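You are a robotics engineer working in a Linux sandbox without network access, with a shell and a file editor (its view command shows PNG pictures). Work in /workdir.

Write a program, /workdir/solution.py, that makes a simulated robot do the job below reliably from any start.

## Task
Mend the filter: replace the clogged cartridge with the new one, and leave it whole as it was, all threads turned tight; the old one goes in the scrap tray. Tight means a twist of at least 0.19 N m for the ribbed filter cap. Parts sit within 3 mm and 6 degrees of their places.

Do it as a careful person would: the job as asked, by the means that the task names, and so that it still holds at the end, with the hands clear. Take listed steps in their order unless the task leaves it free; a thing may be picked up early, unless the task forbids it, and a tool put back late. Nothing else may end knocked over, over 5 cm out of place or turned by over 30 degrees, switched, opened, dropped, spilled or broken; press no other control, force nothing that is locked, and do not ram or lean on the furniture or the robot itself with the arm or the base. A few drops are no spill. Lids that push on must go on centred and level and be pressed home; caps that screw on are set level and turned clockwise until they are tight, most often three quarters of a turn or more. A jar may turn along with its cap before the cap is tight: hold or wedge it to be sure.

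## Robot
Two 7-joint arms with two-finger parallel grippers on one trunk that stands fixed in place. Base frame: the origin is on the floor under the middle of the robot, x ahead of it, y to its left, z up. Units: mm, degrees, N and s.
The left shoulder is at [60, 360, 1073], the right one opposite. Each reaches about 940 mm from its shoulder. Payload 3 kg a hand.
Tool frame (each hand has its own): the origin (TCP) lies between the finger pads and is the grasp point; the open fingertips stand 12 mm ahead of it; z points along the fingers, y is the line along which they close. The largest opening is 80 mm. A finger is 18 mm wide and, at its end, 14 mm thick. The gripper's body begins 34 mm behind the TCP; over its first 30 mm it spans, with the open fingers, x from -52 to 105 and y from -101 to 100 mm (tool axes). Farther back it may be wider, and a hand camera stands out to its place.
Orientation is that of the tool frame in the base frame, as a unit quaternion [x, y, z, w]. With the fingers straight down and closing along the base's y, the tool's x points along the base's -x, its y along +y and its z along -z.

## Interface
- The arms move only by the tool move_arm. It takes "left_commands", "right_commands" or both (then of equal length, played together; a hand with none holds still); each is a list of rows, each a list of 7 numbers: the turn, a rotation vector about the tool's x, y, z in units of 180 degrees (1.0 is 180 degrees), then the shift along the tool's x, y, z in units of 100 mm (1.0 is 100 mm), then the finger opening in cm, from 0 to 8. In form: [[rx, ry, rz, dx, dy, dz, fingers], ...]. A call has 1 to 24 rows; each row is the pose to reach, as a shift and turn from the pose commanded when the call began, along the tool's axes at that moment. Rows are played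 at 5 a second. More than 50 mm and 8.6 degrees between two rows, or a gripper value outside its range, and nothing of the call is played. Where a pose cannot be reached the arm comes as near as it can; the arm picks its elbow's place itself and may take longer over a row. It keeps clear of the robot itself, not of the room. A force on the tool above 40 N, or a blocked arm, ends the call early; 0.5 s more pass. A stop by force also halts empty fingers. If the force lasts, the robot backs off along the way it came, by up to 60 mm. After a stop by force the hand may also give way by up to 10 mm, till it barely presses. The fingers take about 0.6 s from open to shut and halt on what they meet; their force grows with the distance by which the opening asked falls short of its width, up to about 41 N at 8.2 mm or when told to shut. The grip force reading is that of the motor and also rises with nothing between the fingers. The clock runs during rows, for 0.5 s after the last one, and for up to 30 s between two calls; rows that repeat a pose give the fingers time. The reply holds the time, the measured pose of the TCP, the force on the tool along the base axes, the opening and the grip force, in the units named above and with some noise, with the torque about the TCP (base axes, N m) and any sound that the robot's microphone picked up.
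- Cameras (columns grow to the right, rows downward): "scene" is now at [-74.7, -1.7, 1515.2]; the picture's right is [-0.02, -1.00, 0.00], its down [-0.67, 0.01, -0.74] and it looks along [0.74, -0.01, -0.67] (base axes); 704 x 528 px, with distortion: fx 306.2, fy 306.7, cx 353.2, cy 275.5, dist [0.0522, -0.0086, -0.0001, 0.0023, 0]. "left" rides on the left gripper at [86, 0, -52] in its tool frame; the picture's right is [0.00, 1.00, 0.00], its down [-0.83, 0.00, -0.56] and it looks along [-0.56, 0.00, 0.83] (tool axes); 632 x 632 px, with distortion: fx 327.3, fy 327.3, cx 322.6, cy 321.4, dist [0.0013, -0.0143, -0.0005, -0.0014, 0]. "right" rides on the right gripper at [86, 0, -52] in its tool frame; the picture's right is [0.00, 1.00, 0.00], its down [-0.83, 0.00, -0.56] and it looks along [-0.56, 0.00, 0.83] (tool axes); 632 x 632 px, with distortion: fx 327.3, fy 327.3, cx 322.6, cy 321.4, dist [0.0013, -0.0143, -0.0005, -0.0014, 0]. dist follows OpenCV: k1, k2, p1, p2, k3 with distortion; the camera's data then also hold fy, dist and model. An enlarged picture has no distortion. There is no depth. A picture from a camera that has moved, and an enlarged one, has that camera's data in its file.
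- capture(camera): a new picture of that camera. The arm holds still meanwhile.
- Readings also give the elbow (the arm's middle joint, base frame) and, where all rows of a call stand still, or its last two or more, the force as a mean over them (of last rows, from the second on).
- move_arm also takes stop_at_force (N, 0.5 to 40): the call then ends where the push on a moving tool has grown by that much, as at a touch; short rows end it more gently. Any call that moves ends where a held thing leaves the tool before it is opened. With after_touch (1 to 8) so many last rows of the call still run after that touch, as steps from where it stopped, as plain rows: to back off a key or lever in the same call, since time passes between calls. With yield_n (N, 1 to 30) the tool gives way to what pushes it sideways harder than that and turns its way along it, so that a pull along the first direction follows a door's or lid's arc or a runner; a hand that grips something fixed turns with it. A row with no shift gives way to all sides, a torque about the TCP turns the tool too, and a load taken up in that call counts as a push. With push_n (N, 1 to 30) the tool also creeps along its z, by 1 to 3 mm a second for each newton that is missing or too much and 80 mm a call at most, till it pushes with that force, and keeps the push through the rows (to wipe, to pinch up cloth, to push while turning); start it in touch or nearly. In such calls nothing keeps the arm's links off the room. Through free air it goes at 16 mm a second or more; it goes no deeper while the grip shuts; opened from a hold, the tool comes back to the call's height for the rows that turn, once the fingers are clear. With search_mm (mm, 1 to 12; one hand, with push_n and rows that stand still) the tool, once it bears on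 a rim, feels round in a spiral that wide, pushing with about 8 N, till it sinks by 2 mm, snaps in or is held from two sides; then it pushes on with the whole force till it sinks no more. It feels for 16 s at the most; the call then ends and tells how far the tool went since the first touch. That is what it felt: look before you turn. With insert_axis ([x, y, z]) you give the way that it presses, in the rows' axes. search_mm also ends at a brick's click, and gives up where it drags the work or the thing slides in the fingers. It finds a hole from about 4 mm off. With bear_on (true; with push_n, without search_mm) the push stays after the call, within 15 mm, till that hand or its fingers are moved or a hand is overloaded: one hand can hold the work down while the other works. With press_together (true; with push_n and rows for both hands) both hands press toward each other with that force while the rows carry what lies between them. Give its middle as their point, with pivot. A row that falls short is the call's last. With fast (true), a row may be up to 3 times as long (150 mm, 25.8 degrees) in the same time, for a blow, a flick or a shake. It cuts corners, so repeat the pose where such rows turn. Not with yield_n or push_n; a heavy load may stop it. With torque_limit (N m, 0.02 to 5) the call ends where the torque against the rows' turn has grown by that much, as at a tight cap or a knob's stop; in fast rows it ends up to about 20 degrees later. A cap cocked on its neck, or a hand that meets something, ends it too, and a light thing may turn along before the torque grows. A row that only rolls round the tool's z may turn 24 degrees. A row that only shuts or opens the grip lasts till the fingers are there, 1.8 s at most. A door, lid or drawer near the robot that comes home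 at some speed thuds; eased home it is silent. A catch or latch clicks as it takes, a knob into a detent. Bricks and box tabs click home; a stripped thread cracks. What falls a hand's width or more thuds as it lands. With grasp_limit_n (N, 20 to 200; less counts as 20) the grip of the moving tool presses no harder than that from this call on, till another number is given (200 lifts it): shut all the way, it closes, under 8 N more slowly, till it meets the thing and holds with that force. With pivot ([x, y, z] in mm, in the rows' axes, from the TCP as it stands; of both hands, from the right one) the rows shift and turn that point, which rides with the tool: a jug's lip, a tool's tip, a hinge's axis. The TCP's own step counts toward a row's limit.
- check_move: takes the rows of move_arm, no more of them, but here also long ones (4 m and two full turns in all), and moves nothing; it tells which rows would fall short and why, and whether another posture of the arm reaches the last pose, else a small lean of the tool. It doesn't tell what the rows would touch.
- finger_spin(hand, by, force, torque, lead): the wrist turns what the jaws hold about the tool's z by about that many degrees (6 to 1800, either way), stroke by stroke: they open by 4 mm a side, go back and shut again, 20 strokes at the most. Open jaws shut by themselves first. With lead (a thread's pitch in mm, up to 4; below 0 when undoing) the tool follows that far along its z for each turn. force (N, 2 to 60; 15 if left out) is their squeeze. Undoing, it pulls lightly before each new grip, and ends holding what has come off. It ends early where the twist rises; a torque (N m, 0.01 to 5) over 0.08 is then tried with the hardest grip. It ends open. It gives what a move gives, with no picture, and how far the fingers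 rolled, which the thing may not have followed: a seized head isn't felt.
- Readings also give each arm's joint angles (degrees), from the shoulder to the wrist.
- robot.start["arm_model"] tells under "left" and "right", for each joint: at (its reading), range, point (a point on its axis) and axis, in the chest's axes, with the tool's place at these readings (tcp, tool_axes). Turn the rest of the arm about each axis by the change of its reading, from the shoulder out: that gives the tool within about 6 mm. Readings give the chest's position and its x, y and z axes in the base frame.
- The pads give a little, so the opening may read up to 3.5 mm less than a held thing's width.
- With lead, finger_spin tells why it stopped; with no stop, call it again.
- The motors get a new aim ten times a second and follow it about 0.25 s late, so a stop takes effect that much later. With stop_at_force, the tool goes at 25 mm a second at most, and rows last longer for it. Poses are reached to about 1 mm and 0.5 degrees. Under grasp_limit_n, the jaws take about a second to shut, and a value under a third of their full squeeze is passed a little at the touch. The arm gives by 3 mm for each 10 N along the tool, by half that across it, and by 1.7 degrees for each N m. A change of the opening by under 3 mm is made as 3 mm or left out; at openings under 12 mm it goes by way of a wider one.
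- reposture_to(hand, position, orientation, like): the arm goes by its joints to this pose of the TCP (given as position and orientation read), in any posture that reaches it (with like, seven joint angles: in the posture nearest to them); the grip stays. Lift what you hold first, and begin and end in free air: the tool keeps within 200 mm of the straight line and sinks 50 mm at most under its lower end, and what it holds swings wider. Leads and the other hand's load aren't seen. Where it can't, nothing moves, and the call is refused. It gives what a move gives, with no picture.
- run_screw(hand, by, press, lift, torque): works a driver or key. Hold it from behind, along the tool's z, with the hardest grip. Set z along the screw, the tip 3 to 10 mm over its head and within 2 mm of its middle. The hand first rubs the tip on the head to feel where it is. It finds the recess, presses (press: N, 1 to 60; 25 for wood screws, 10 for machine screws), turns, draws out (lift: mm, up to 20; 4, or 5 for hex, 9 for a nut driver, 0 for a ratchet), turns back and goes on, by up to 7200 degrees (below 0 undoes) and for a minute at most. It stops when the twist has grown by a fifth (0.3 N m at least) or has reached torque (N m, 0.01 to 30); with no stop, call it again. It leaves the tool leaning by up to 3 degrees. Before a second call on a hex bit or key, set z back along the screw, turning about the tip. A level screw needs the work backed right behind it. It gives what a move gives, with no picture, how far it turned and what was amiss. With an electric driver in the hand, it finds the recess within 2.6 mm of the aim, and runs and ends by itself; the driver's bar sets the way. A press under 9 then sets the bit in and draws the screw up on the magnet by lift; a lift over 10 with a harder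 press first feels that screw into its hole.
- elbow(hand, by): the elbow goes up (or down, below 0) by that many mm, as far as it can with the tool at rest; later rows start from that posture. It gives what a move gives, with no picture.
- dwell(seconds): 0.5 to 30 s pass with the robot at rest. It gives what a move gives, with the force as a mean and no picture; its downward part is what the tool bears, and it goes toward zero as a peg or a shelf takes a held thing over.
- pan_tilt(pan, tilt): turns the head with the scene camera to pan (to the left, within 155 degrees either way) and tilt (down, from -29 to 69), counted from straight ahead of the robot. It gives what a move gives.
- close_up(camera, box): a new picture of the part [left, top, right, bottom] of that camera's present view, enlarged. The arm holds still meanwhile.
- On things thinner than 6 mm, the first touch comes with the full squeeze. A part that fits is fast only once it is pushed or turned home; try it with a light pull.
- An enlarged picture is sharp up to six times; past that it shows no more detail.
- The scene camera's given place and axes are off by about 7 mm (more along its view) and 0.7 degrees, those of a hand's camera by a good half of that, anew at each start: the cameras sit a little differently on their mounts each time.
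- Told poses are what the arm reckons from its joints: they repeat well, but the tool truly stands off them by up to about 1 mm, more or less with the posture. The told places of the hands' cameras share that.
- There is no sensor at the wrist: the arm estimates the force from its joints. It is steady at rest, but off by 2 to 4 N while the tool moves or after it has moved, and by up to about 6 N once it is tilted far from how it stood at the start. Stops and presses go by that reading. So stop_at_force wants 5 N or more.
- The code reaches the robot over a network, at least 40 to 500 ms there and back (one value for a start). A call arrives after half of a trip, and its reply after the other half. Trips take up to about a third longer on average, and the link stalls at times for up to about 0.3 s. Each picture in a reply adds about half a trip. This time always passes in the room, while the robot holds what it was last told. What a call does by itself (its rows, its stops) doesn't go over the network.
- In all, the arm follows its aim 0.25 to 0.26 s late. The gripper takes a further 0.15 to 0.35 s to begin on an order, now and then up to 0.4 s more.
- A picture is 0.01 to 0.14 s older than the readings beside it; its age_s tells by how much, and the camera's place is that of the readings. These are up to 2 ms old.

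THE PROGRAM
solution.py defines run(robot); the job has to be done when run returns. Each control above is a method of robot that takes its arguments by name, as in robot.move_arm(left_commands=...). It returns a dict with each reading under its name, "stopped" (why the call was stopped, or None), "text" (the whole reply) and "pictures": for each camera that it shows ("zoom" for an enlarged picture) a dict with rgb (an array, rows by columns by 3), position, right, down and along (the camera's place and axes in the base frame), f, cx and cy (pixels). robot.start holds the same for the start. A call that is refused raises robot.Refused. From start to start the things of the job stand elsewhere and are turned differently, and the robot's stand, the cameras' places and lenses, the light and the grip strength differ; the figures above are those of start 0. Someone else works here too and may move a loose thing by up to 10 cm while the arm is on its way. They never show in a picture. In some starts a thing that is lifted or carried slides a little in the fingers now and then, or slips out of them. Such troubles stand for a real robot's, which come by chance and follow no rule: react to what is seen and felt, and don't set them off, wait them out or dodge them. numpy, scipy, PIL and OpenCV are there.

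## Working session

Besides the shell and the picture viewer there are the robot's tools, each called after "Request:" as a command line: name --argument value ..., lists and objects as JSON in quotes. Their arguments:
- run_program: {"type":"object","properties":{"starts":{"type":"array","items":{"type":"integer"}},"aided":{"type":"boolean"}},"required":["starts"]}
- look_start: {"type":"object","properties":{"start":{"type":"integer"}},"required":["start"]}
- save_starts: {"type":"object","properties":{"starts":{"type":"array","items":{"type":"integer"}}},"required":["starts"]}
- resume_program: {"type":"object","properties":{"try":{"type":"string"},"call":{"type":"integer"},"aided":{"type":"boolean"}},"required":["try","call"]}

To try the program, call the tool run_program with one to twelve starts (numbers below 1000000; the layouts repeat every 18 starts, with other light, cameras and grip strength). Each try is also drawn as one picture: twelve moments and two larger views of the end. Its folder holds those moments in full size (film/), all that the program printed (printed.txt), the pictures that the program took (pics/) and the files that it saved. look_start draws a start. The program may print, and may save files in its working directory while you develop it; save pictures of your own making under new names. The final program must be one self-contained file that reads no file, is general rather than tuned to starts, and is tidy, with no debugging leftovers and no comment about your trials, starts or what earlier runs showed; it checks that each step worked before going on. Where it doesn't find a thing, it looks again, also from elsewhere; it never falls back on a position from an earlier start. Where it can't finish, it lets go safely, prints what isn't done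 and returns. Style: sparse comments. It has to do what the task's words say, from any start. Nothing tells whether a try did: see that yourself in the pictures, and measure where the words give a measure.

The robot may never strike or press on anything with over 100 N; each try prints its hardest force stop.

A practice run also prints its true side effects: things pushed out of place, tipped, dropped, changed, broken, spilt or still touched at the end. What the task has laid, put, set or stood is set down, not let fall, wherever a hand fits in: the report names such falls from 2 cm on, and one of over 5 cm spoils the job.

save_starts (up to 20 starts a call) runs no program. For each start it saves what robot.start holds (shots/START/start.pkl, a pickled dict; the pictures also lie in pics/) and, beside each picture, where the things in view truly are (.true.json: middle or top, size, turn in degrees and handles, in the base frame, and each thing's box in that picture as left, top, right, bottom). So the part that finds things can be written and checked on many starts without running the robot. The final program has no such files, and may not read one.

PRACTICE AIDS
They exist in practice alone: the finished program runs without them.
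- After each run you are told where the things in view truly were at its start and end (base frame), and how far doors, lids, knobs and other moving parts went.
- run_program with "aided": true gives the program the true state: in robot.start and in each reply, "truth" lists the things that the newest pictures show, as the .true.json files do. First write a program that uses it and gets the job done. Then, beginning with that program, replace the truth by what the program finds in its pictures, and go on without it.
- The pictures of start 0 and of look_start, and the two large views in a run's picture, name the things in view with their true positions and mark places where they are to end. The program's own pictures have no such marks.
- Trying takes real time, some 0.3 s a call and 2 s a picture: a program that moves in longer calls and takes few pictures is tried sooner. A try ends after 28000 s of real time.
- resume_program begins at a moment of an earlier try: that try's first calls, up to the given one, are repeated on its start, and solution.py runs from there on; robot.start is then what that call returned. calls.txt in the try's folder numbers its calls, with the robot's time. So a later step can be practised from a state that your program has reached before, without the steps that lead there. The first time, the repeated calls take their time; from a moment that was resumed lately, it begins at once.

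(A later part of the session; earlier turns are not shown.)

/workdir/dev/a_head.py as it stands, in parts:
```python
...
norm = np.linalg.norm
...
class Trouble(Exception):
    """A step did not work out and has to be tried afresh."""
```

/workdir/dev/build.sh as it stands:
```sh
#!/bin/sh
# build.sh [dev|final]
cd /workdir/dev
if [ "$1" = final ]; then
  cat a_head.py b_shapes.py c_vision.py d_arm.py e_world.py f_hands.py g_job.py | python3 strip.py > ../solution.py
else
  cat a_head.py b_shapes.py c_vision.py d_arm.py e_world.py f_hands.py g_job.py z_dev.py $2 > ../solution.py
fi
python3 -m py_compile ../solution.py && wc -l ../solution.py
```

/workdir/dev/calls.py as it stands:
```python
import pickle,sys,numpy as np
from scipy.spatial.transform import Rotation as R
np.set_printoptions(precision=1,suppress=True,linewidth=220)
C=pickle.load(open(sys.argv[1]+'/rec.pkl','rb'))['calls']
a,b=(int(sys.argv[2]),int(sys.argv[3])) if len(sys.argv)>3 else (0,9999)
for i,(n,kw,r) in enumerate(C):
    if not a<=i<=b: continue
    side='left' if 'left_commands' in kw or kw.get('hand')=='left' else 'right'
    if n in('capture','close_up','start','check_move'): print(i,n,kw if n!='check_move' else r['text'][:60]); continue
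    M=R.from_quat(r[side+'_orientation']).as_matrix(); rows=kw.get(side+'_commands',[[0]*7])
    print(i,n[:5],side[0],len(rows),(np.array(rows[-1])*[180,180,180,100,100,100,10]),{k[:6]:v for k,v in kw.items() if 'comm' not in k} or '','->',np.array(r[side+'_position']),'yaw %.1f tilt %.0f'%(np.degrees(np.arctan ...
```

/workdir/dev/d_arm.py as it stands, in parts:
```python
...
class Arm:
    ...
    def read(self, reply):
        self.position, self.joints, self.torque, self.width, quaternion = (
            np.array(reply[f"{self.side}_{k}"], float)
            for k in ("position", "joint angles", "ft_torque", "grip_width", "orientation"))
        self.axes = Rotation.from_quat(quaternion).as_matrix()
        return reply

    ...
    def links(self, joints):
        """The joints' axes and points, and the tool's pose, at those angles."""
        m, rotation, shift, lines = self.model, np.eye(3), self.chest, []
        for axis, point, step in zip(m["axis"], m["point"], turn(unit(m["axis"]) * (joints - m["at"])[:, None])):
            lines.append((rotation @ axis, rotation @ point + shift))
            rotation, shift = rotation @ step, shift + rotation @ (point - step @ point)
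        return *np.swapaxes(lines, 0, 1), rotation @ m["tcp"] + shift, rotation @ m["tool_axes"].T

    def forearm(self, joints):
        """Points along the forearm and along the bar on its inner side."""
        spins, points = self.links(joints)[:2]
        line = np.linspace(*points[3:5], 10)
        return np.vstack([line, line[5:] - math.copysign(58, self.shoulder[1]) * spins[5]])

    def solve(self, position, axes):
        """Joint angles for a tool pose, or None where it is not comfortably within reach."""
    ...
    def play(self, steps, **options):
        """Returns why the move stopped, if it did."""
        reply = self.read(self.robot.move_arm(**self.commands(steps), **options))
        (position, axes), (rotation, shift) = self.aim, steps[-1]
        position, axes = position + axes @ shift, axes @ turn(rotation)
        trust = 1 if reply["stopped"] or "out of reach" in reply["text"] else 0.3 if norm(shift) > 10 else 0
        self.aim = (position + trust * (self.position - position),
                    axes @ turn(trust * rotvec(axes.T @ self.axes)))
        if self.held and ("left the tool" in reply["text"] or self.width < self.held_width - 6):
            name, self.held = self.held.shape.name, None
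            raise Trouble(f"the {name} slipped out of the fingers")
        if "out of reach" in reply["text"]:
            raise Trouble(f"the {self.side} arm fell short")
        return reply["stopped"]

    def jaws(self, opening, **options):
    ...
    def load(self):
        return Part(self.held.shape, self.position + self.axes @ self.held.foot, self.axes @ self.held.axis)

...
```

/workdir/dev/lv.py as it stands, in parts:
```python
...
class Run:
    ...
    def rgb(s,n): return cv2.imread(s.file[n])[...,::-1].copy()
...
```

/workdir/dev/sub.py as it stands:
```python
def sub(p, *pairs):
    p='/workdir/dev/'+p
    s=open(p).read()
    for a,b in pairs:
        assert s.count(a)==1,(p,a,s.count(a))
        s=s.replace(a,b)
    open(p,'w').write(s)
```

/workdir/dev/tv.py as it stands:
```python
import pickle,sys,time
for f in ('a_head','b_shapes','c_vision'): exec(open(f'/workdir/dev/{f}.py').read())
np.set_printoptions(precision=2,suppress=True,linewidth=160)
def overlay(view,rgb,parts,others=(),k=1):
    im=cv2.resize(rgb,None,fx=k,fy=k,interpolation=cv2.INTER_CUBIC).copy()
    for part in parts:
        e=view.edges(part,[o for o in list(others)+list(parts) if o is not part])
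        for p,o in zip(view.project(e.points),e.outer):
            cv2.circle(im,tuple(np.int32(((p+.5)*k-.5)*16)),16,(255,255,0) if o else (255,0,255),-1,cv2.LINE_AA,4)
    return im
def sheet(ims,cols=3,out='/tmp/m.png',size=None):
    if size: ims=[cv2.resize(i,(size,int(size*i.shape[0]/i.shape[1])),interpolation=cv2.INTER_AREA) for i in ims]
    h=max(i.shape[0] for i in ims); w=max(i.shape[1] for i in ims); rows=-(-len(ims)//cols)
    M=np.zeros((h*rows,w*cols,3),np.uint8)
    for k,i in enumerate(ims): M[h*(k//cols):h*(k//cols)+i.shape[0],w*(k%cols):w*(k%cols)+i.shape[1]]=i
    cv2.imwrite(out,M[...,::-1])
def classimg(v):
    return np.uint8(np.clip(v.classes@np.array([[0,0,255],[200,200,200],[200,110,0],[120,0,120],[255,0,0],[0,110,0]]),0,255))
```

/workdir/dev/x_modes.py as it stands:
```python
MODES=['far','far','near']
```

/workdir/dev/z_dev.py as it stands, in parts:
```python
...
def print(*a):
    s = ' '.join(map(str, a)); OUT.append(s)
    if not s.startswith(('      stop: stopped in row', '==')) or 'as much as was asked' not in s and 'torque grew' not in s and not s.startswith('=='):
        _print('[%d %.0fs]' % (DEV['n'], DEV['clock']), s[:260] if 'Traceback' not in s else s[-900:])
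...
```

```bash
cd /workdir; python3 dev/calls.py runs/028_start100 60 79 | sed 's/.*->//' | cut -c1-200;  python3 dev/calls.py runs/028_start20 222 232 | cut -c1-220; python3 - <<'EOF'
import pickle
R=pickle.load(open('runs/028_start100/rec.pkl','rb'))['calls']
print(R[77][2]['text'])
R=pickle.load(open('runs/028_start20/rec.pkl','rb'))['calls']
for n in range(222,229): print(n,[(t['centre'],t['yaw']) for t in R[n][2].get('truth',[]) if t['name']=='cartridge'],R[n][2].get('heard'))
EOF
```

```text
60 capture {'camera': 'right'}
61 check_move every row is in reach
 [885.  -87.2 883.8] yaw 50.0 tilt 70 w 54.9 F [-0.6, 0.1, 0.6] Tz 0.34 [-20  86  67  70   5   2 -84] 
63 capture {'camera': 'right'}
 [885.4 -87.2 839. ] yaw 50.0 tilt 70 w 54.9 F [0.3, 0.3, 1.4] Tz 0.34 [-18  92  69  66   3   3 -87] 
 [885.4 -87.2 839.2] yaw 50.5 tilt 70 w 32.7 F [0.2, 0.6, 1.1] Tz 0.31 [-19  92  69  65   2   3 -88] 
 [885.1 -87.  850.9] yaw 50.5 tilt 70 w 32.7 F [-0.3, 0.6, 0.6] Tz 0.19 [-19  91  68  67   3   3 -86] 
 [885.2 -87.6 868.9] yaw 50.5 tilt 70 w 32.7 F [-0.1, 1.0, 0.6] Tz 0.22 [-19  88  67  69   7   3 -87] 
68 check_move every row is in reach
 [884.6 -87.  978.4] yaw 50.5 tilt 70 w 32.7 F [-1.0, 0.4, 0.6] Tz 0.29 [-21  73  64  75  10   3 -77] 
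 [ 764.9 -165.3  979. ] yaw -5.2 tilt 19 w 32.7 F [-0.6, 0.4, -0.7] Tz 0.04 [  9  63  11  30  -2 103  21] 
 [ 766.1 -164.3  881.1] yaw -5.2 tilt 19 w 32.7 F [-1.4, -0.1, 0.4] Tz 0.1 [ 8 64 10 43 -2 90 20] 
72 capture {'camera': 'right'}
 [ 767.1 -163.8  782.4] yaw -5.1 tilt 19 w 32.7 F [-0.4, -0.1, -0.2] Tz 0.04 [ 9 74  9 38 -2 85 19] 
74 capture {'camera': 'right'}
 [ 766.8 -165.1  777.3] yaw -5.2 tilt 19 w 32.7 F [-0.6, 0.4, -0.7] Tz 0.07 [10 76  9 35 -2 86 19] 
 [ 765.8 -164.9  764.1] yaw -5.1 tilt 20 w 32.7 F [0.3, -0.4, 0.0] Tz -0.04 [11 80  7 30  0 87 18] 
 [ 765.3 -164.9  757.2] yaw -5.1 tilt 20 w 32.7 F [-0.1, -0.2, 4.8] Tz -0.01 [11 83  7 26  0 89 18] 
 [ 764.8 -165.4  910.5] yaw -5.1 tilt 20 w 0.0 F [-0.6, 0.3, -0.7] Tz -0.07 [10 63  6 39  1 95 19] stopped in row 13 (right hand)
 [ 764.6 -165.1  911. ] yaw -5.1 tilt 20 w 30.0 F [-0.7, 0.1, -0.4] Tz -0.08 [10 63  6 39  1 95 19] 
222 move_ r 19 [  0.    0.   80.   -0.2  -0.3 -14.8  80. ]  -> [ 704.1 -184.9  888.5] yaw 15.3 tilt 0 w 79.6 F [0.1, -0.3, 0.4] Tz 0.04 [22 33 -8 99  6 47 -3] 
223 capture {'camera': 'right'}
224 check_move every row is in reach
225 move_ r 24 [-24.3 -13.9 103.5  27.6  -3.6  51.8  54.9]  -> [ 678.4 -195.4  836.7] yaw -91.8 tilt 24 w 54.4 F [1.8, -0.2, -0.3] Tz 0.04 [ 29  32  -9 118  49   7  64] 
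226 move_ r 16 [ -9.1  13.7  66.7 -11.5 -27.5  22.8  54.9]  -> [ 662.  -202.3  803.8] yaw -157.0 tilt 40 w 54.4 F [2.1, -0.4, 0.3] Tz 0.03 [ 21  36  -3 109 142   6  35] 
227 capture {'camera': 'right'}
228 move_ r 2 [ 0.   0.   0.   0.   0.   0.  54.9]  -> [ 662.  -202.3  803.8] yaw -157.0 tilt 40 w 54.4 F [2.1, -0.4, 0.2] Tz 0.04 [ 21  36  -3 109 142   6  35] 
229 move_ r 15 [   0.     0.     0.    96.    -0.  -115.3   54.9]  -> [ 662.4 -201.9  953.7] yaw -157.0 tilt 40 w 54.4 F [1.7, -0.5, 0.0] Tz -0.02 [-19  26  46 111 115 -16  51] 
230 check_move right hand would fall short: row 9, 10, 11, 12, 13, 14, 15, 
231 check_move every row is in reach
232 move_ r 7 [  0.    0.    0.   68.6  -0.  -82.4  54.9]  -> [ 661.4 -202.3 1061.2] yaw -156.9 tilt 40 w 54.4 F [0.2, -0.1, 0.4] Tz -0.09 [-35  29  67 100 132 -32  28] 
clock: 150.8
left_position: [419.4, 338.9, 1120.6]
left_orientation: [0.003, 1.0, 0.0, 0.001]
left_wrist_force: [-1.3, 0.9, 0.4]
left_ft_torque: [-0.12, -0.21, 0.06]
left_grip_width: 80.1
left_grip_force: 0.1
left_joint angles: [2.6, -35.8, 0.6, 145.3, 0.4, 70.4, 2.7]
left_elbow: [-58.1, 364.1, 1377.9]
right_position: [765.3, -164.9, 757.2]
right_orientation: [0.043, 0.984, 0.012, -0.17]
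right_wrist_force: [-0.1, -0.2, 4.8]
right_ft_torque: [-0.14, -0.09, -0.01]
right_grip_width: 32.7
right_grip_force: 25.8
right_joint angles: [11.5, 83.4, 7.6, 26.0, -0.8, 89.2, 18.8]
right_elbow: [375.0, -284.9, 1028.0]
right hand out of reach, approached as far as the arm can: row 10 (row 10: the arm is stretched; short by 3.0 mm and 0.0 degrees)
right joints allow a turn about the tool's z of: [100.0, -230.0]
chest position: [-0.1, 0.2, 1073.1]
chest axes: [[1.0, 0.0, 0.0001], [0.0, 1.0, 0.0], [-0.0001, 0.0, 1.0]]
head pan, tilt: [11.8, 41.5]
222 [([704.0, -185.0, 757.0], 113.0)] None
223 [([704.0, -185.0, 757.0], 113.0)] None
224 [([704.0, -185.0, 757.0], 113.0)] None
225 [([639.0, -197.0, 757.0], -90.0)] None
226 [([639.0, -197.0, 757.0], -90.0)] None
227 [([639.0, -197.0, 757.0], -90.0)] None
228 [([639.0, -197.0, 757.0], -90.0)] None
```

```bash
cd /workdir/dev; python3 - <<'EOF'
exec(open('sub.py').read())
sub('d_arm.py',('''        trust = 1 if reply["stopped"] or "out of reach" in reply["text"] else 0.3 if norm(shift) > 10 else 0
''','''        stopped = bool(reply["stopped"]) or "out of reach" in reply["text"]
        trust = 1 if stopped else 0.3 if norm(shift) > 10 else 0
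'''),
('''        if "out of reach" in reply["text"]:
            raise Trouble(f"the {self.side} arm fell short")
        return reply["stopped"]
''','''        if "out of reach" in reply["text"] and "stop_at_force" not in options:
            raise Trouble(f"the {self.side} arm fell short")
        return stopped
'''),
('''"""Returns why the move stopped, if it did."""''','''"""Returns whether the move ended early."""'''))
EOF
./build.sh dev "x_modes.py x_push.py"
```

```text
1635 ../solution.py
```

Request:
run_program --starts '[21,3,1,5,7,8,9,11]' --aided true

```text
start 21: the program ran to its end; ended at 396 s after 167 calls; force stops 0; side effects: none; picture: runs/029_start21/film.png
truly, at the start (base frame, mm): washer filter body middle [759.0, -148.0, 802.0], turned -152.0 degrees; cartridge middle [719.0, -304.0, 794.0], turned 58.0 degrees; ribbed filter cap middle [759.0, -148.0, 882.0], turned -152.0 degrees; clogged cartridge middle [759.0, -148.0, 837.0], turned -152.0 degrees; scrap tray top [720.0, 260.0, 744.0], turned -90.0 degrees
truly, at the end (base frame, mm): washer filter body middle [759.0, -148.0, 802.0], turned -152.0 degrees; cartridge middle [945.0, -331.0, 756.0], turned -178.0 degrees; ribbed filter cap middle [759.0, -148.0, 882.0], turned -152.0 degrees; clogged cartridge middle [759.0, -148.0, 837.0], turned -152.0 degrees; scrap tray top [720.0, 260.0, 744.0], turned -90.0 degrees; filter leaflet middle [1090.0, -149.0, 873.0], turned -100.0 degrees
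[70 137s]       stop: stopped in row 8 (right hand): the held thing left the tool; the commanded pose is now the measured one
[70 137s] Trouble: the new cartridge slipped out of the fingers.
[93 183s]       stop: stopped in row 10 (right hand): the held thing left the tool; the commanded pose is now the measured one
[93 183s] Trouble: the new cartridge slipped out of the fingers.
[135 280s] False
[143 294s] SETUP far [ 945. -331.  757.] [-0.03  1.   -0.  ] card -2.0 body 261.0
[149 306s] Trouble: the new cartridge cannot be gripped where it is.
[157 340s] Trouble: the new cartridge cannot be gripped where it is.
[165 372s] Trouble: the new cartridge cannot be gripped where it is.
[167 396s] 
[167 396s] cpu 71 clock 396.0 MB 398

start 3: the program ran to its end; ended at 280 s after 148 calls; force stops 0; side effects: none; picture: runs/029_start3/film.png
truly, at the start (base frame, mm): washer filter body middle [759.0, -148.0, 802.0], turned -152.0 degrees; cartridge middle [719.0, -304.0, 794.0], turned 58.0 degrees; ribbed filter cap middle [759.0, -148.0, 882.0], turned -152.0 degrees; clogged cartridge middle [759.0, -148.0, 837.0], turned -152.0 degrees; scrap tray top [720.0, 260.0, 744.0], turned -90.0 degrees; scrap tray middle [720.0, 260.0, 757.0], turned -90.0 degrees
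truly, at the end (base frame, mm): washer filter body middle [759.0, -148.0, 802.0], turned -152.0 degrees; cartridge middle [670.0, -222.0, 757.0], turned 28.0 degrees; ribbed filter cap middle [759.0, -148.0, 882.0], turned -152.0 degrees; clogged cartridge middle [759.0, -148.0, 837.0], turned -152.0 degrees; scrap tray top [720.0, 260.0, 744.0], turned -90.0 degrees; filter leaflet middle [1088.0, -149.0, 873.0], turned -101.0 degrees
[93 172s] True
[104 189s] SETUP near [ 671. -222.  758.] [-0.47  0.88  0.  ] card 237.0 body 115.0
[116 212s] Trouble: something is in the way of the new cartridge.
[131 243s] Trouble: something is in the way of the new cartridge.
[146 275s] Trouble: something is in the way of the new cartridge.
[148 280s] 
[148 280s] cpu 13 clock 280.0 MB 398

start 1: the program ran to its end; ended at 353 s after 188 calls; force stops 0; side effects: none; picture: runs/029_start1/film.png
truly, at the start (base frame, mm): washer filter body middle [578.0, -100.0, 802.0], turned -73.0 degrees; cartridge middle [604.0, -290.0, 794.0], turned -173.0 degrees; ribbed filter cap middle [578.0, -100.0, 882.0], turned -73.0 degrees; clogged cartridge middle [578.0, -100.0, 837.0], turned -73.0 degrees; scrap tray top [620.0, 260.0, 744.0], turned -90.0 degrees; scrap tray middle [620.0, 260.0, 757.0], turned -90.0 degrees
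truly, at the end (base frame, mm): washer filter body middle [578.0, -100.0, 802.0], turned -73.0 degrees; cartridge middle [609.0, -422.0, 794.0], turned -169.0 degrees; ribbed filter cap middle [578.0, -100.0, 882.0], turned -73.0 degrees; clogged cartridge middle [578.0, -100.0, 837.0], turned -73.0 degrees; scrap tray top [620.0, 260.0, 744.0], turned -90.0 degrees; filter leaflet middle [850.0, -213.0, 873.0], turned -93.0 degrees; scrap tray middle [620.0, 260.0, 757.0], turned -90.0 degrees
[72 127s]       stop: stopped in row 7 (right hand): the arm was blocked (forearm on something outside); the commanded pose is now the measured one
[72 127s] extra {'the right forearm leant on something, up to 45 N': ''}
[72 127s] Trouble: the right arm was stopped.
[73 130s] extra {'the right forearm leant on something, up to 10 N': ''}
[106 194s]       stop: stopped in row 7 (right hand): the arm was blocked (forearm on something outside); the commanded pose is now the measured one
[106 194s] extra {'the right forearm leant on something, up to 17 N': ''}
[106 194s] Trouble: the right arm was stopped.
[140 260s]       stop: stopped in row 7 (right hand): the arm was blocked; the commanded pose is now the measured one
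[140 260s] extra {'the right forearm leant on something, up to 15 N': ''}
[140 260s] Trouble: the right arm was stopped.
[141 263s] extra {'the right forearm leant on something, up to 7 N': ''}
[174 326s]       stop: stopped in row 6 (right hand): the arm was blocked (forearm on something outside); the commanded pose is now the measured one
[174 326s] extra {'the right forearm leant on something, up to 12 N': ''}
[174 326s] Trouble: the right arm was stopped.
[175 329s] extra {'the right forearm leant on something, up to 7 N': ''}
[188 353s] cpu 13 clock 352.6 MB 402

start 5: the program ran to its end; ended at 227 s after 133 calls; force stops 0; side effects: none; picture: runs/029_start5/film.png
truly, at the start (base frame, mm): washer filter body middle [643.0, -162.0, 802.0], turned -126.0 degrees; cartridge middle [483.0, -85.0, 794.0], turned 154.0 degrees; ribbed filter cap middle [643.0, -162.0, 882.0], turned -126.0 degrees; clogged cartridge middle [643.0, -162.0, 837.0], turned -126.0 degrees; scrap tray top [570.0, 210.0, 744.0], turned -90.0 degrees; scrap tray middle [570.0, 210.0, 757.0], turned -90.0 degrees
truly, at the end (base frame, mm): washer filter body middle [644.0, -161.0, 802.0], turned -127.0 degrees; cartridge middle [540.0, -330.0, 794.0], turned 139.0 degrees; ribbed filter cap middle [644.0, -161.0, 882.0], turned -127.0 degrees; clogged cartridge middle [644.0, -161.0, 837.0], turned -127.0 degrees; scrap tray top [570.0, 210.0, 744.0], turned -90.0 degrees; filter leaflet middle [870.0, -154.0, 873.0], turned -89.0 degrees; scrap tray middle [570.0, 210.0, 757.0], turned -90.0 degrees
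[95 163s] True
[107 180s] SETUP near [ 574. -256.  757.] [-0.49  0.87 -0.01] card 148.0 body 116.0
[133 227s] RECOVERED
[133 227s] 
[133 227s] cpu 11 clock 227.2 MB 398

start 7: the program ran to its end; ended at 268 s after 151 calls; force stops 0; side effects: none; picture: runs/029_start7/film.png
truly, at the start (base frame, mm): washer filter body middle [560.0, -1.0, 802.0], turned -71.0 degrees; cartridge middle [658.0, -366.0, 794.0], turned 113.0 degrees; ribbed filter cap middle [560.0, -1.0, 882.0], turned -71.0 degrees; clogged cartridge middle [560.0, -1.0, 837.0], turned -71.0 degrees; scrap tray top [570.0, 310.0, 744.0], turned -90.0 degrees; scrap tray middle [570.0, 310.0, 757.0], turned -90.0 degrees
truly, at the end (base frame, mm): washer filter body middle [560.0, -1.0, 802.0], turned -71.0 degrees; cartridge middle [540.0, -330.0, 794.0], turned -15.0 degrees; ribbed filter cap middle [560.0, -1.0, 882.0], turned -71.0 degrees; clogged cartridge middle [560.0, -1.0, 837.0], turned -71.0 degrees; scrap tray top [570.0, 310.0, 744.0], turned -90.0 degrees; filter leaflet middle [876.0, -160.0, 873.0], turned -110.0 degrees; scrap tray middle [570.0, 310.0, 757.0], turned -90.0 degrees
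[69 110s] extra {'right hand would fall short': 'row 14 (row 14: joint 7 at its end (1 is at the shoulder); short by 2.0 mm and 4.0 degrees; another posture of the arm reaches the last pose)'}
[92 153s] False
[102 170s] SETUP far [ 718. -240.  758.] [0.3  0.95 0.01] card 10.0 body 288.0
[151 268s] RECOVERED
[151 268s] 112  186s push    new car [ 718. -240.  758.] 90* err [0.1 0.6 2.1] 90* [-123.81   39.64    0.      0.52   -0.24   -0.82]
[151 268s] cpu 14 clock 268.4 MB 402

start 8: the program ran to its end; ended at 258 s after 125 calls; force stops 0; side effects: filter cartridge is still touched; picture: runs/029_start8/film.png
truly, at the start (base frame, mm): washer filter body middle [657.0, -13.0, 802.0], turned -88.0 degrees; cartridge middle [680.0, -210.0, 794.0], turned 5.0 degrees; ribbed filter cap middle [657.0, -13.0, 882.0], turned -88.0 degrees; clogged cartridge middle [657.0, -13.0, 837.0], turned -88.0 degrees; scrap tray top [620.0, 210.0, 744.0], turned -90.0 degrees; scrap tray middle [620.0, 210.0, 757.0], turned -90.0 degrees
truly, at the end (base frame, mm): washer filter body middle [657.0, -13.0, 802.0], turned -88.0 degrees; cartridge middle [537.0, -291.0, 1016.0], turned 168.0 degrees; ribbed filter cap middle [657.0, -13.0, 882.0], turned -88.0 degrees; clogged cartridge middle [657.0, -13.0, 837.0], turned -88.0 degrees; scrap tray top [620.0, 210.0, 744.0], turned -90.0 degrees; scrap tray middle [620.0, 210.0, 757.0], turned -90.0 degrees
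[89 182s] True
[102 203s] SETUP near [ 603. -152.  758.] [ 0.99 -0.12  0.  ] card 193.0 body 149.0
[120 252s] extra {'right hand out of reach, approached as far as the arm can': 'row 15 (row 15: joint 5, 7 at its end (1 is at the shoulder); short by 3.0 mm and 3.0 degrees)'}
[120 252s] Trouble: the right arm fell short.
[122 254s] extra {'right hand would fall short': 'row 5, 6, 7, 8, 9, 10, 11, 12, 13, 14, 15, 16, 17, 18, 19, 20, 21, 22, 23 (row 5: joint 5, 7 at its end (1 is at the shoulder); short by 4.0 mm and 2.0 degrees; another posture of the arm reaches the last pose)'}
[124 257s] ^^^^^^
  File "solution.py", line 857, in travel
    arm.reposture(end, axes)
    ~~~~~~~~~~~~~^^^^^^^^^^^
  File "solution.py", line 530, in reposture
    self.read(self.robot.reposture_to(hand=self.side, position=position.tolist(), like=joints.tolist(),
              ~~~~~~~~~~~~~~~~~~~~~~~^^^^^^^^^^^^^^^^^^^^^^^^^^^^^^^^^^^^^^^^^^^^^^^^^^^^^^^^^^^^^^^^^^
                                      orientation=Rotation.from_matrix(axes).as_quat().tolist()))
                                      ^^^^^^^^^^^^^^^^^^^^^^^^^^^^^^^^^^^^^^^^^^^^^^^^^^^^^^^^^^
  File "solution.py", line 1566, in call
    r = getattr(s._r, name)(**kw); s._see(name, kw, r); return r
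           ~~~~~~~~~~~~^^
Refused: it found no way there; nothing moved

[124 257s] cpu 11 clock 257.2 MB 402

start 9: the program ran to its end; ended at 431 s after 224 calls; force stops 0; side effects: none; picture: runs/029_start9/film.png
truly, at the start (base frame, mm): washer filter body middle [807.0, -108.0, 802.0], turned -63.0 degrees; cartridge middle [664.0, -138.0, 794.0], turned 28.0 degrees; ribbed filter cap middle [807.0, -108.0, 882.0], turned -63.0 degrees; clogged cartridge middle [807.0, -108.0, 837.0], turned -63.0 degrees; scrap tray top [770.0, 360.0, 744.0], turned -90.0 degrees; scrap tray middle [770.0, 360.0, 757.0], turned -90.0 degrees
truly, at the end (base frame, mm): washer filter body middle [807.0, -108.0, 802.0], turned -63.0 degrees; cartridge middle [700.0, -330.0, 794.0], turned -93.0 degrees; ribbed filter cap middle [807.0, -108.0, 882.0], turned -63.0 degrees; clogged cartridge middle [807.0, -108.0, 837.0], turned -63.0 degrees; scrap tray top [770.0, 360.0, 744.0], turned -90.0 degrees
[93 177s] True
[101 192s] SETUP near [ 738. -177.  756.] [-0.45  0.89  0.  ] card 247.0 body 98.0
[152 298s] Trouble: the new cartridge does not come down where it should.
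[182 353s] Trouble: the place for the new cartridge is not free.
[212 408s] Trouble: the place for the new cartridge is not free.
[224 431s] 107  203s push    new car [ 738. -178.  757.] 90* err [ 0.3  0.2 -0.3] 90* [-44.55 -22.7    0.     0.25   0.07  -0.97]
[224 431s] cpu 17 clock 430.6 MB 398

start 11: the program ran to its end; ended at 300 s after 148 calls; force stops 0; side effects: none; picture: runs/029_start11/film.png
truly, at the start (base frame, mm): washer filter body middle [725.0, -40.0, 802.0], turned -174.0 degrees; cartridge middle [622.0, -254.0, 794.0], turned 5.0 degrees; ribbed filter cap middle [725.0, -40.0, 882.0], turned -174.0 degrees; clogged cartridge middle [725.0, -40.0, 837.0], turned -174.0 degrees; scrap tray top [670.0, 260.0, 744.0], turned -90.0 degrees; scrap tray middle [670.0, 260.0, 757.0], turned -90.0 degrees
truly, at the end (base frame, mm): washer filter body middle [725.0, -40.0, 802.0], turned -174.0 degrees; cartridge middle [540.0, -331.0, 794.0], turned 54.0 degrees; ribbed filter cap middle [725.0, -40.0, 882.0], turned -174.0 degrees; clogged cartridge middle [725.0, -40.0, 837.0], turned -174.0 degrees; scrap tray top [670.0, 260.0, 744.0], turned -90.0 degrees
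[82 153s] extra {'right hand would fall short': 'row 22, 23 (row 22: joint 7 at its end (1 is at the shoulder); short by 1.0 mm and 103.0 degrees; another posture of the arm reaches the last pose)'}
[95 185s] False
[105 203s] SETUP far [ 831. -222.  758.] [-0.21  0.98  0.01] card 7.0 body 212.0
[148 300s] RECOVERED
[148 300s] 113  218s push    new car [ 832. -222.  758.] 90* err [0.6 0.5 1.7] 90* [-127.19  -26.86    0.      0.42    0.07   -0.91]
[148 300s] cpu 13 clock 299.7 MB 398
```

```bash
cd /workdir; cat > /tmp/carry.py <<'EOF'
import pickle,glob,numpy as np,collections
from scipy.spatial.transform import Rotation as Rot
rows=[]
for d in sorted(glob.glob('runs/0*/rec.pkl')):
    if int(d[5:8])<16: continue
    C=pickle.load(open(d,'rb'))['calls']
    for side in ('left','right'):
        cur=None
        for n,(nm,kw,r) in enumerate(C):
            cmd=kw.get(side+'_commands')
            if nm=='reposture_to' and kw['hand']==side and cur: cur['repo']=1
            if nm!='move_arm' or not cmd: continue
            p=np.array(r[side+'_position']); z=Rot.from_quat(r[side+'_orientation']).as_matrix()[:,2]; tilt=np.degrees(np.arccos(min(1,-z[2]))); w=r[side+'_grip_width']
            if 'grasp_limit_n' in kw: cur=dict(run=d[5:-8],n=n,w=w,tilt0=tilt,tmax=tilt,p0=p,p=p,dist=0,t0=r['clock'],rise=0); continue
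            if cur is None: continue
            cur['dist']+=np.linalg.norm(p-cur['p']); cur['p']=p; cur['tmax']=max(cur['tmax'],tilt); cur['rise']=max(cur['rise'],p[2]-cur['p0'][2])
            slip='left the tool' in (r['stopped'] or '')
            if slip or cmd[-1][6]>0 or any(c[6]>0 for c in cmd):
                cur.update(slip=slip,t=r['clock']-cur['t0'],tilt=tilt)
                if cur['rise']>10 or slip: rows.append(cur)
                cur=None
T=collections.defaultdict(lambda:[0,0])
for c in rows:
    k=('cap' if c['w']>45 else 'cart' if c['w']>29 else 'stop','slant' if c['tmax']>33 else 'straight'); T[k][0]+=1; T[k][1]+=c['slip']
    if c['slip']: print(c['run'],c['n'],k,'w',c['w'],'tilt0 %.0f now %.0f dist %.0f t %.0f'%(c['tilt0'],c['tilt'],c['dist'],c['t']))
print(dict(T))
EOF
python3 /tmp/carry.py
```

```text
016_start6 65 ('cap', 'straight') w 54.3 tilt0 0 now 0 dist 67 t 8
018_start26 74 ('cap', 'straight') w 53.8 tilt0 0 now 0 dist 67 t 10
018_start30 132 ('cart', 'straight') w 33.7 tilt0 0 now 0 dist 138 t 7
020_start106 224 ('cap', 'straight') w 53.5 tilt0 0 now 0 dist 172 t 7
020_start108 212 ('cap', 'straight') w 53.1 tilt0 20 now 20 dist 113 t 6
020_start111 133 ('cart', 'straight') w 33.5 tilt0 0 now 0 dist 30 t 4
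020_start112 159 ('cart', 'straight') w 33.2 tilt0 0 now 0 dist 142 t 6
021_start208 74 ('cap', 'straight') w 54.0 tilt0 0 now 0 dist 85 t 9
022_start108 76 ('cap', 'straight') w 52.4 tilt0 0 now 0 dist 182 t 12
022_start208 101 ('cart', 'straight') w 33.3 tilt0 0 now 0 dist 69 t 4
022_start208 157 ('cart', 'straight') w 33.5 tilt0 20 now 20 dist 111 t 6
024_start2 46 ('cart', 'slant') w 33.0 tilt0 50 now 42 dist 158 t 10
025_start2 46 ('cart', 'slant') w 32.6 tilt0 50 now 50 dist 79 t 6
027_start21 95 ('cart', 'slant') w 33.2 tilt0 50 now 40 dist 52 t 12
028_start100 65 ('cart', 'slant') w 32.7 tilt0 70 now 20 dist 658 t 31
028_start20 99 ('cart', 'slant') w 32.4 tilt0 50 now 50 dist 90 t 6
028_start20 120 ('cart', 'slant') w 32.8 tilt0 40 now 50 dist 762 t 34
029_start21 64 ('cart', 'slant') w 33.2 tilt0 50 now 40 dist 221 t 16
029_start21 87 ('cart', 'slant') w 32.9 tilt0 40 now 41 dist 239 t 12
{('cart', 'straight'): [137, 5], ('stop', 'straight'): [59, 0], ('cap', 'straight'): [108, 6], ('cart', 'slant'): [49, 8], ('cap', 'slant'): [4, 0]}
```

```bash
cd /workdir; python3 dev/calls.py runs/029_start1 63 75 | cut -c1-220; echo; python3 dev/calls.py runs/029_start3 110 118 | cut -c1-220; echo; python3 dev/calls.py runs/029_start8 104 126 | cut -c1-220; python3 - <<'EOF'
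exec(open('/workdir/dev/lv.py').read())
import types
r=Run('runs/029_start1'); arm=Arm(types.SimpleNamespace(start=r.calls[0][2]),'right')
c=r.calls[72][2]; q=np.array(c['right_joint angles']); print(arm.links(q)[1][3:].round(), arm.forearm(q)[-1]); ax=Rotation.from_quat(c['right_orientation']).as_matrix(); print(ax.round(2), arm.solve(np.array(c['right_position']),ax))
r=Run('runs/029_start3'); ns=[n for n in r.file if n<=116][-3:]
cv2.imwrite('/tmp/m.png',np.hstack([r.rgb(n) for n in ns])[...,::-1])
EOF
```

```text
63 move_ r 16 [-18.2 -58.1 -31.5   0.   -0.9  33.4  54.9]  -> [ 603.7 -289.7  885.6] yaw 42.1 tilt 60 w 55.0 F [-1.1, 0.5, 0.8] Tz -0.09 [  -9   15   10  137  120   39 -153] 
64 capture {'camera': 'right'}
65 move_ r 13 [-0.  -0.1 -0.1 38.9 -0.  22.6 54.9] {'stop_a': 9} -> [ 603.9 -289.9  840.8] yaw 42.2 tilt 60 w 55.0 F [-1.5, -0.2, 0.7] Tz -0.1 [  -7   21    7  135  124   42 -160] 
66 move_ r 2 [0. 0. 0. 0. 0. 0. 0.] {'grasp_': 200} -> [ 603.9 -289.9  840.9] yaw 42.2 tilt 60 w 32.6 F [-1.5, -0.2, 0.7] Tz -0.09 [  -7   21    7  135  124   42 -160] 
67 move_ r 10 [  0.    0.    0.  -10.4  -0.   -6.    0. ] {'stop_a': 10} -> [ 603.6 -290.   852.2] yaw 42.2 tilt 60 w 32.6 F [-1.8, -0.8, 0.1] Tz -0.14 [  -7   20    7  135  123   41 -158] 
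68 move_ r 4 [  0.    0.    0.  -15.8   0.   -9.    0. ]  -> [ 603.3 -289.3  870.8] yaw 42.2 tilt 60 w 32.6 F [-2.3, -0.5, -0.5] Tz -0.25 [  -7   17    8  136  122   40 -156] 
69 check_move every row is in reach
70 move_ r 23 [-13.8  84.2 -51.1 -28.8 -28.3  26.8   0. ]  -> [ 650.5 -284.9  882.8] yaw 90.5 tilt 30 w 32.6 F [0.0, 0.4, -1.1] Tz -0.01 [ 63  41 -53 112   4  48 -77] 
71 capture {'camera': 'right'}
72 move_ r 10 [ -0.2   0.2   0.2 -50.3   0.3  86.    0. ]  -> [ 650.6 -284.6  812.2] yaw 90.2 tilt 30 w 32.6 F [-0.3, 0.4, -0.9] Tz 0.04 [ 58  48 -47 111   8  42 -77] stopped in row 7 (right hand):
73 move_ r 13 [   0.     0.     0.    68.    -0.3 -117.8    0. ]  -> [ 650.6 -285.2  947.5] yaw 90.2 tilt 30 w 32.6 F [-0.2, 0.0, -0.9] Tz -0.12 [ 66  34 -57 111   0  54 -77] 
74 check_move every row is in reach
75 move_ r 5 [  0.    0.    0.   14.8  -0.1 -25.6   0. ]  -> [ 650.4 -284.7  976.9] yaw 90.2 tilt 30 w 32.6 F [-0.3, 0.1, -1.0] Tz 0.07 [ 68  32 -60 110  -1  57 -78] 

110 capture {'camera': 'right'}
111 check_move every row is in reach
112 move_ r 4 [ 0.   0.   0.   0.  -0.  -5.2 54.9]  -> [ 671.  -221.   892.5] yaw 12.7 tilt 0 w 55.1 F [-0.3, 1.5, 0.5] Tz -0.06 [ -6  27  20 109 -13  44   8] 
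113 move_ r 19 [-26.3  34.3  71.5 -11.9 -44.3   0.1  54.9]  -> [ 691.6 -261.8  893.2] yaw -62.0 tilt 40 w 55.1 F [-0.4, 0.2, -0.8] Tz 0.01 [-16  41  20  89  23  72  51] 
114 move_ r 6 [  0.    0.    0.  -58.3   0.1  68.8  54.9]  -> [ 692.2 -261.9  802.8] yaw -61.8 tilt 40 w 55.1 F [0.1, -0.7, -0.3] Tz 0.1 [-15  50  18  87  22  65  48] 
115 capture {'camera': 'right'}
116 move_ r 13 [  0.    0.    0.1 -29.   -0.   34.4  54.9] {'stop_a': 9} -> [ 692.6 -261.3  767.9] yaw -61.8 tilt 40 w 55.1 F [0.2, 1.2, -0.4] Tz 0.17 [-14  54  18  86  22  63  46] stopped in row 11 (right hand)
117 move_ r 2 [ 0.   0.   0.   0.   0.   0.  55.1]  -> [ 692.4 -261.9  768.2] yaw -62.3 tilt 40 w 55.1 F [0.0, 2.2, 0.7] Tz 0.27 [-14  54  17  86  22  63  47] 
118 move_ r 14 [  -0.    -0.     0.    96.9    1.2 -114.5   55.1]  -> [ 693.3 -260.8  917.3] yaw -62.2 tilt 40 w 55.1 F [-0.8, 1.5, -0.8] Tz -0.04 [-15  39  19  89  24  74  52] 

104 move_ r 18 [ -0.    0.1 -80.    0.1  -0.1  14.8  80. ]  -> [ 603.7 -151.9  872.4] yaw 100.9 tilt 0 w 80.0 F [0.6, -0.7, 0.3] Tz -0.04 [ -1  23  22 120 -14  38 -70] 
105 capture {'camera': 'right'}
106 check_move every row is in reach
107 move_ r 18 [ -0.   -0.   80.    0.1  -0.1 -14.9  80. ]  -> [ 603.6 -152.4  887.9] yaw 21.0 tilt 0 w 80.0 F [0.1, -0.2, 0.9] Tz -0.01 [ 11  20   9 120  -5  39   3] 
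108 capture {'camera': 'right'}
109 check_move every row is in reach
110 move_ r 24 [  31.4   -5.5 -102.1   28.1   14.9   58.7   54.9]  -> [ 571.4 -147.9  829.1] yaw 128.8 tilt 28 w 55.0 F [0.5, -1.7, -0.5] Tz 0.14 [ 26  23  -8 130 -80   8 -27] 
111 move_ r 12 [  5.3  12.  -47.5 -16.8  18.7  17.2  54.9]  -> [ 557.4 -146.4  801.8] yaw 172.9 tilt 40 w 55.0 F [0.0, -2.3, -1.2] Tz 0.12 [  33   26  -10  128 -120   18  -30] 
112 capture {'camera': 'right'}
113 move_ r 13 [  0.    0.1  -0.  -29.    0.1  34.3  54.9] {'stop_a': 9} -> [ 557.8 -147.2  757.7] yaw 172.9 tilt 40 w 55.0 F [0.1, -2.8, -0.4] Tz 0.3 [  31   33   -7  124 -126   20  -23] 
114 move_ r 2 [0. 0. 0. 0. 0. 0. 0.] {'grasp_': 200} -> [ 557.4 -147.   757.6] yaw 173.0 tilt 41 w 33.0 F [-0.4, -2.6, -0.3] Tz 0.32 [  31   33   -7  125 -127   21  -22] 
115 move_ r 10 [ 0.   0.   0.   7.8  0.  -9.1  0. ] {'stop_a': 10} -> [ 557.5 -147.2  769.5] yaw 173.0 tilt 41 w 33.0 F [-1.5, -3.0, -1.3] Tz 0.29 [  31   31   -8  126 -126   20  -24] 
116 move_ r 4 [  0.    0.    0.   11.7  -0.1 -13.6   0. ]  -> [ 558.2 -146.5  786.9] yaw 173.0 tilt 41 w 33.0 F [0.0, -2.8, 0.0] Tz 0.18 [  32   28   -9  127 -123   19  -27] 
117 check_move every row is in reach
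118 move_ r 18 [   0.     0.     0.   129.6    0.  -152.     0. ]  -> [ 557.3 -146.6  986.6] yaw 173.0 tilt 41 w 32.9 F [0.1, -2.2, -0.8] Tz 0.17 [ 34   0 -12 140 -78  18 -80] 
119 move_ r 24 [   8.5   14.2 -106.4    1.7   95.4    1.4    0. ]  -> [ 548.5 -241.4  986.6] yaw -74.0 tilt 44 w 32.9 F [0.0, -2.9, -0.3] Tz 0.32 [  86  -13  -82  140 -123    3 -164] 
120 move_ r 23 [-14.3   4.5 -99.1 -83.1 -23.6 -20.7   0. ]  -> [ 542.1 -305.   987.8] yaw 8.3 tilt 48 w 32.9 F [0.4, -0.5, -2.5] Tz 0.14 [  86  -25  -88  135 -164   -4 -207] 
121 move_ r 6 [ -0.   -0.    0.  -29.2  13.3 -29.2   0. ]  -> [ 542.  -305.1 1030.7] yaw 8.3 tilt 48 w 32.9 F [-0.2, -2.5, -0.8] Tz 0.09 [  76  -21  -77  133 -162  -10 -205] 
122 check_move right hand would fall short: row 5, 6, 7, 8, 9, 10, 11, 12, 
123 check_move every row is in reach
124 move_ r 5 [ -0.   -0.    0.  -20.2   9.2 -20.2   0. ]  -> [ 541.7 -304.5 1060.4] yaw 8.3 tilt 48 w 32.9 F [-0.4, -1.3, -1.2] Tz 0.07 [  68  -19  -69  131 -161  -14 -204] 
[[ 255. -158. 1239.]
 [ 564. -198. 1001.]
 [ 564. -198. 1001.]
 [ 651. -234.  899.]] [ 551.3  -149.43  972.71]
[[ 0.   -1.    0.  ]
 [-0.87 -0.   -0.5 ]
 [ 0.5  -0.   -0.87]] [ 13.4   35.02   0.2  109.18 -39.24  50.58 -47.24]
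```

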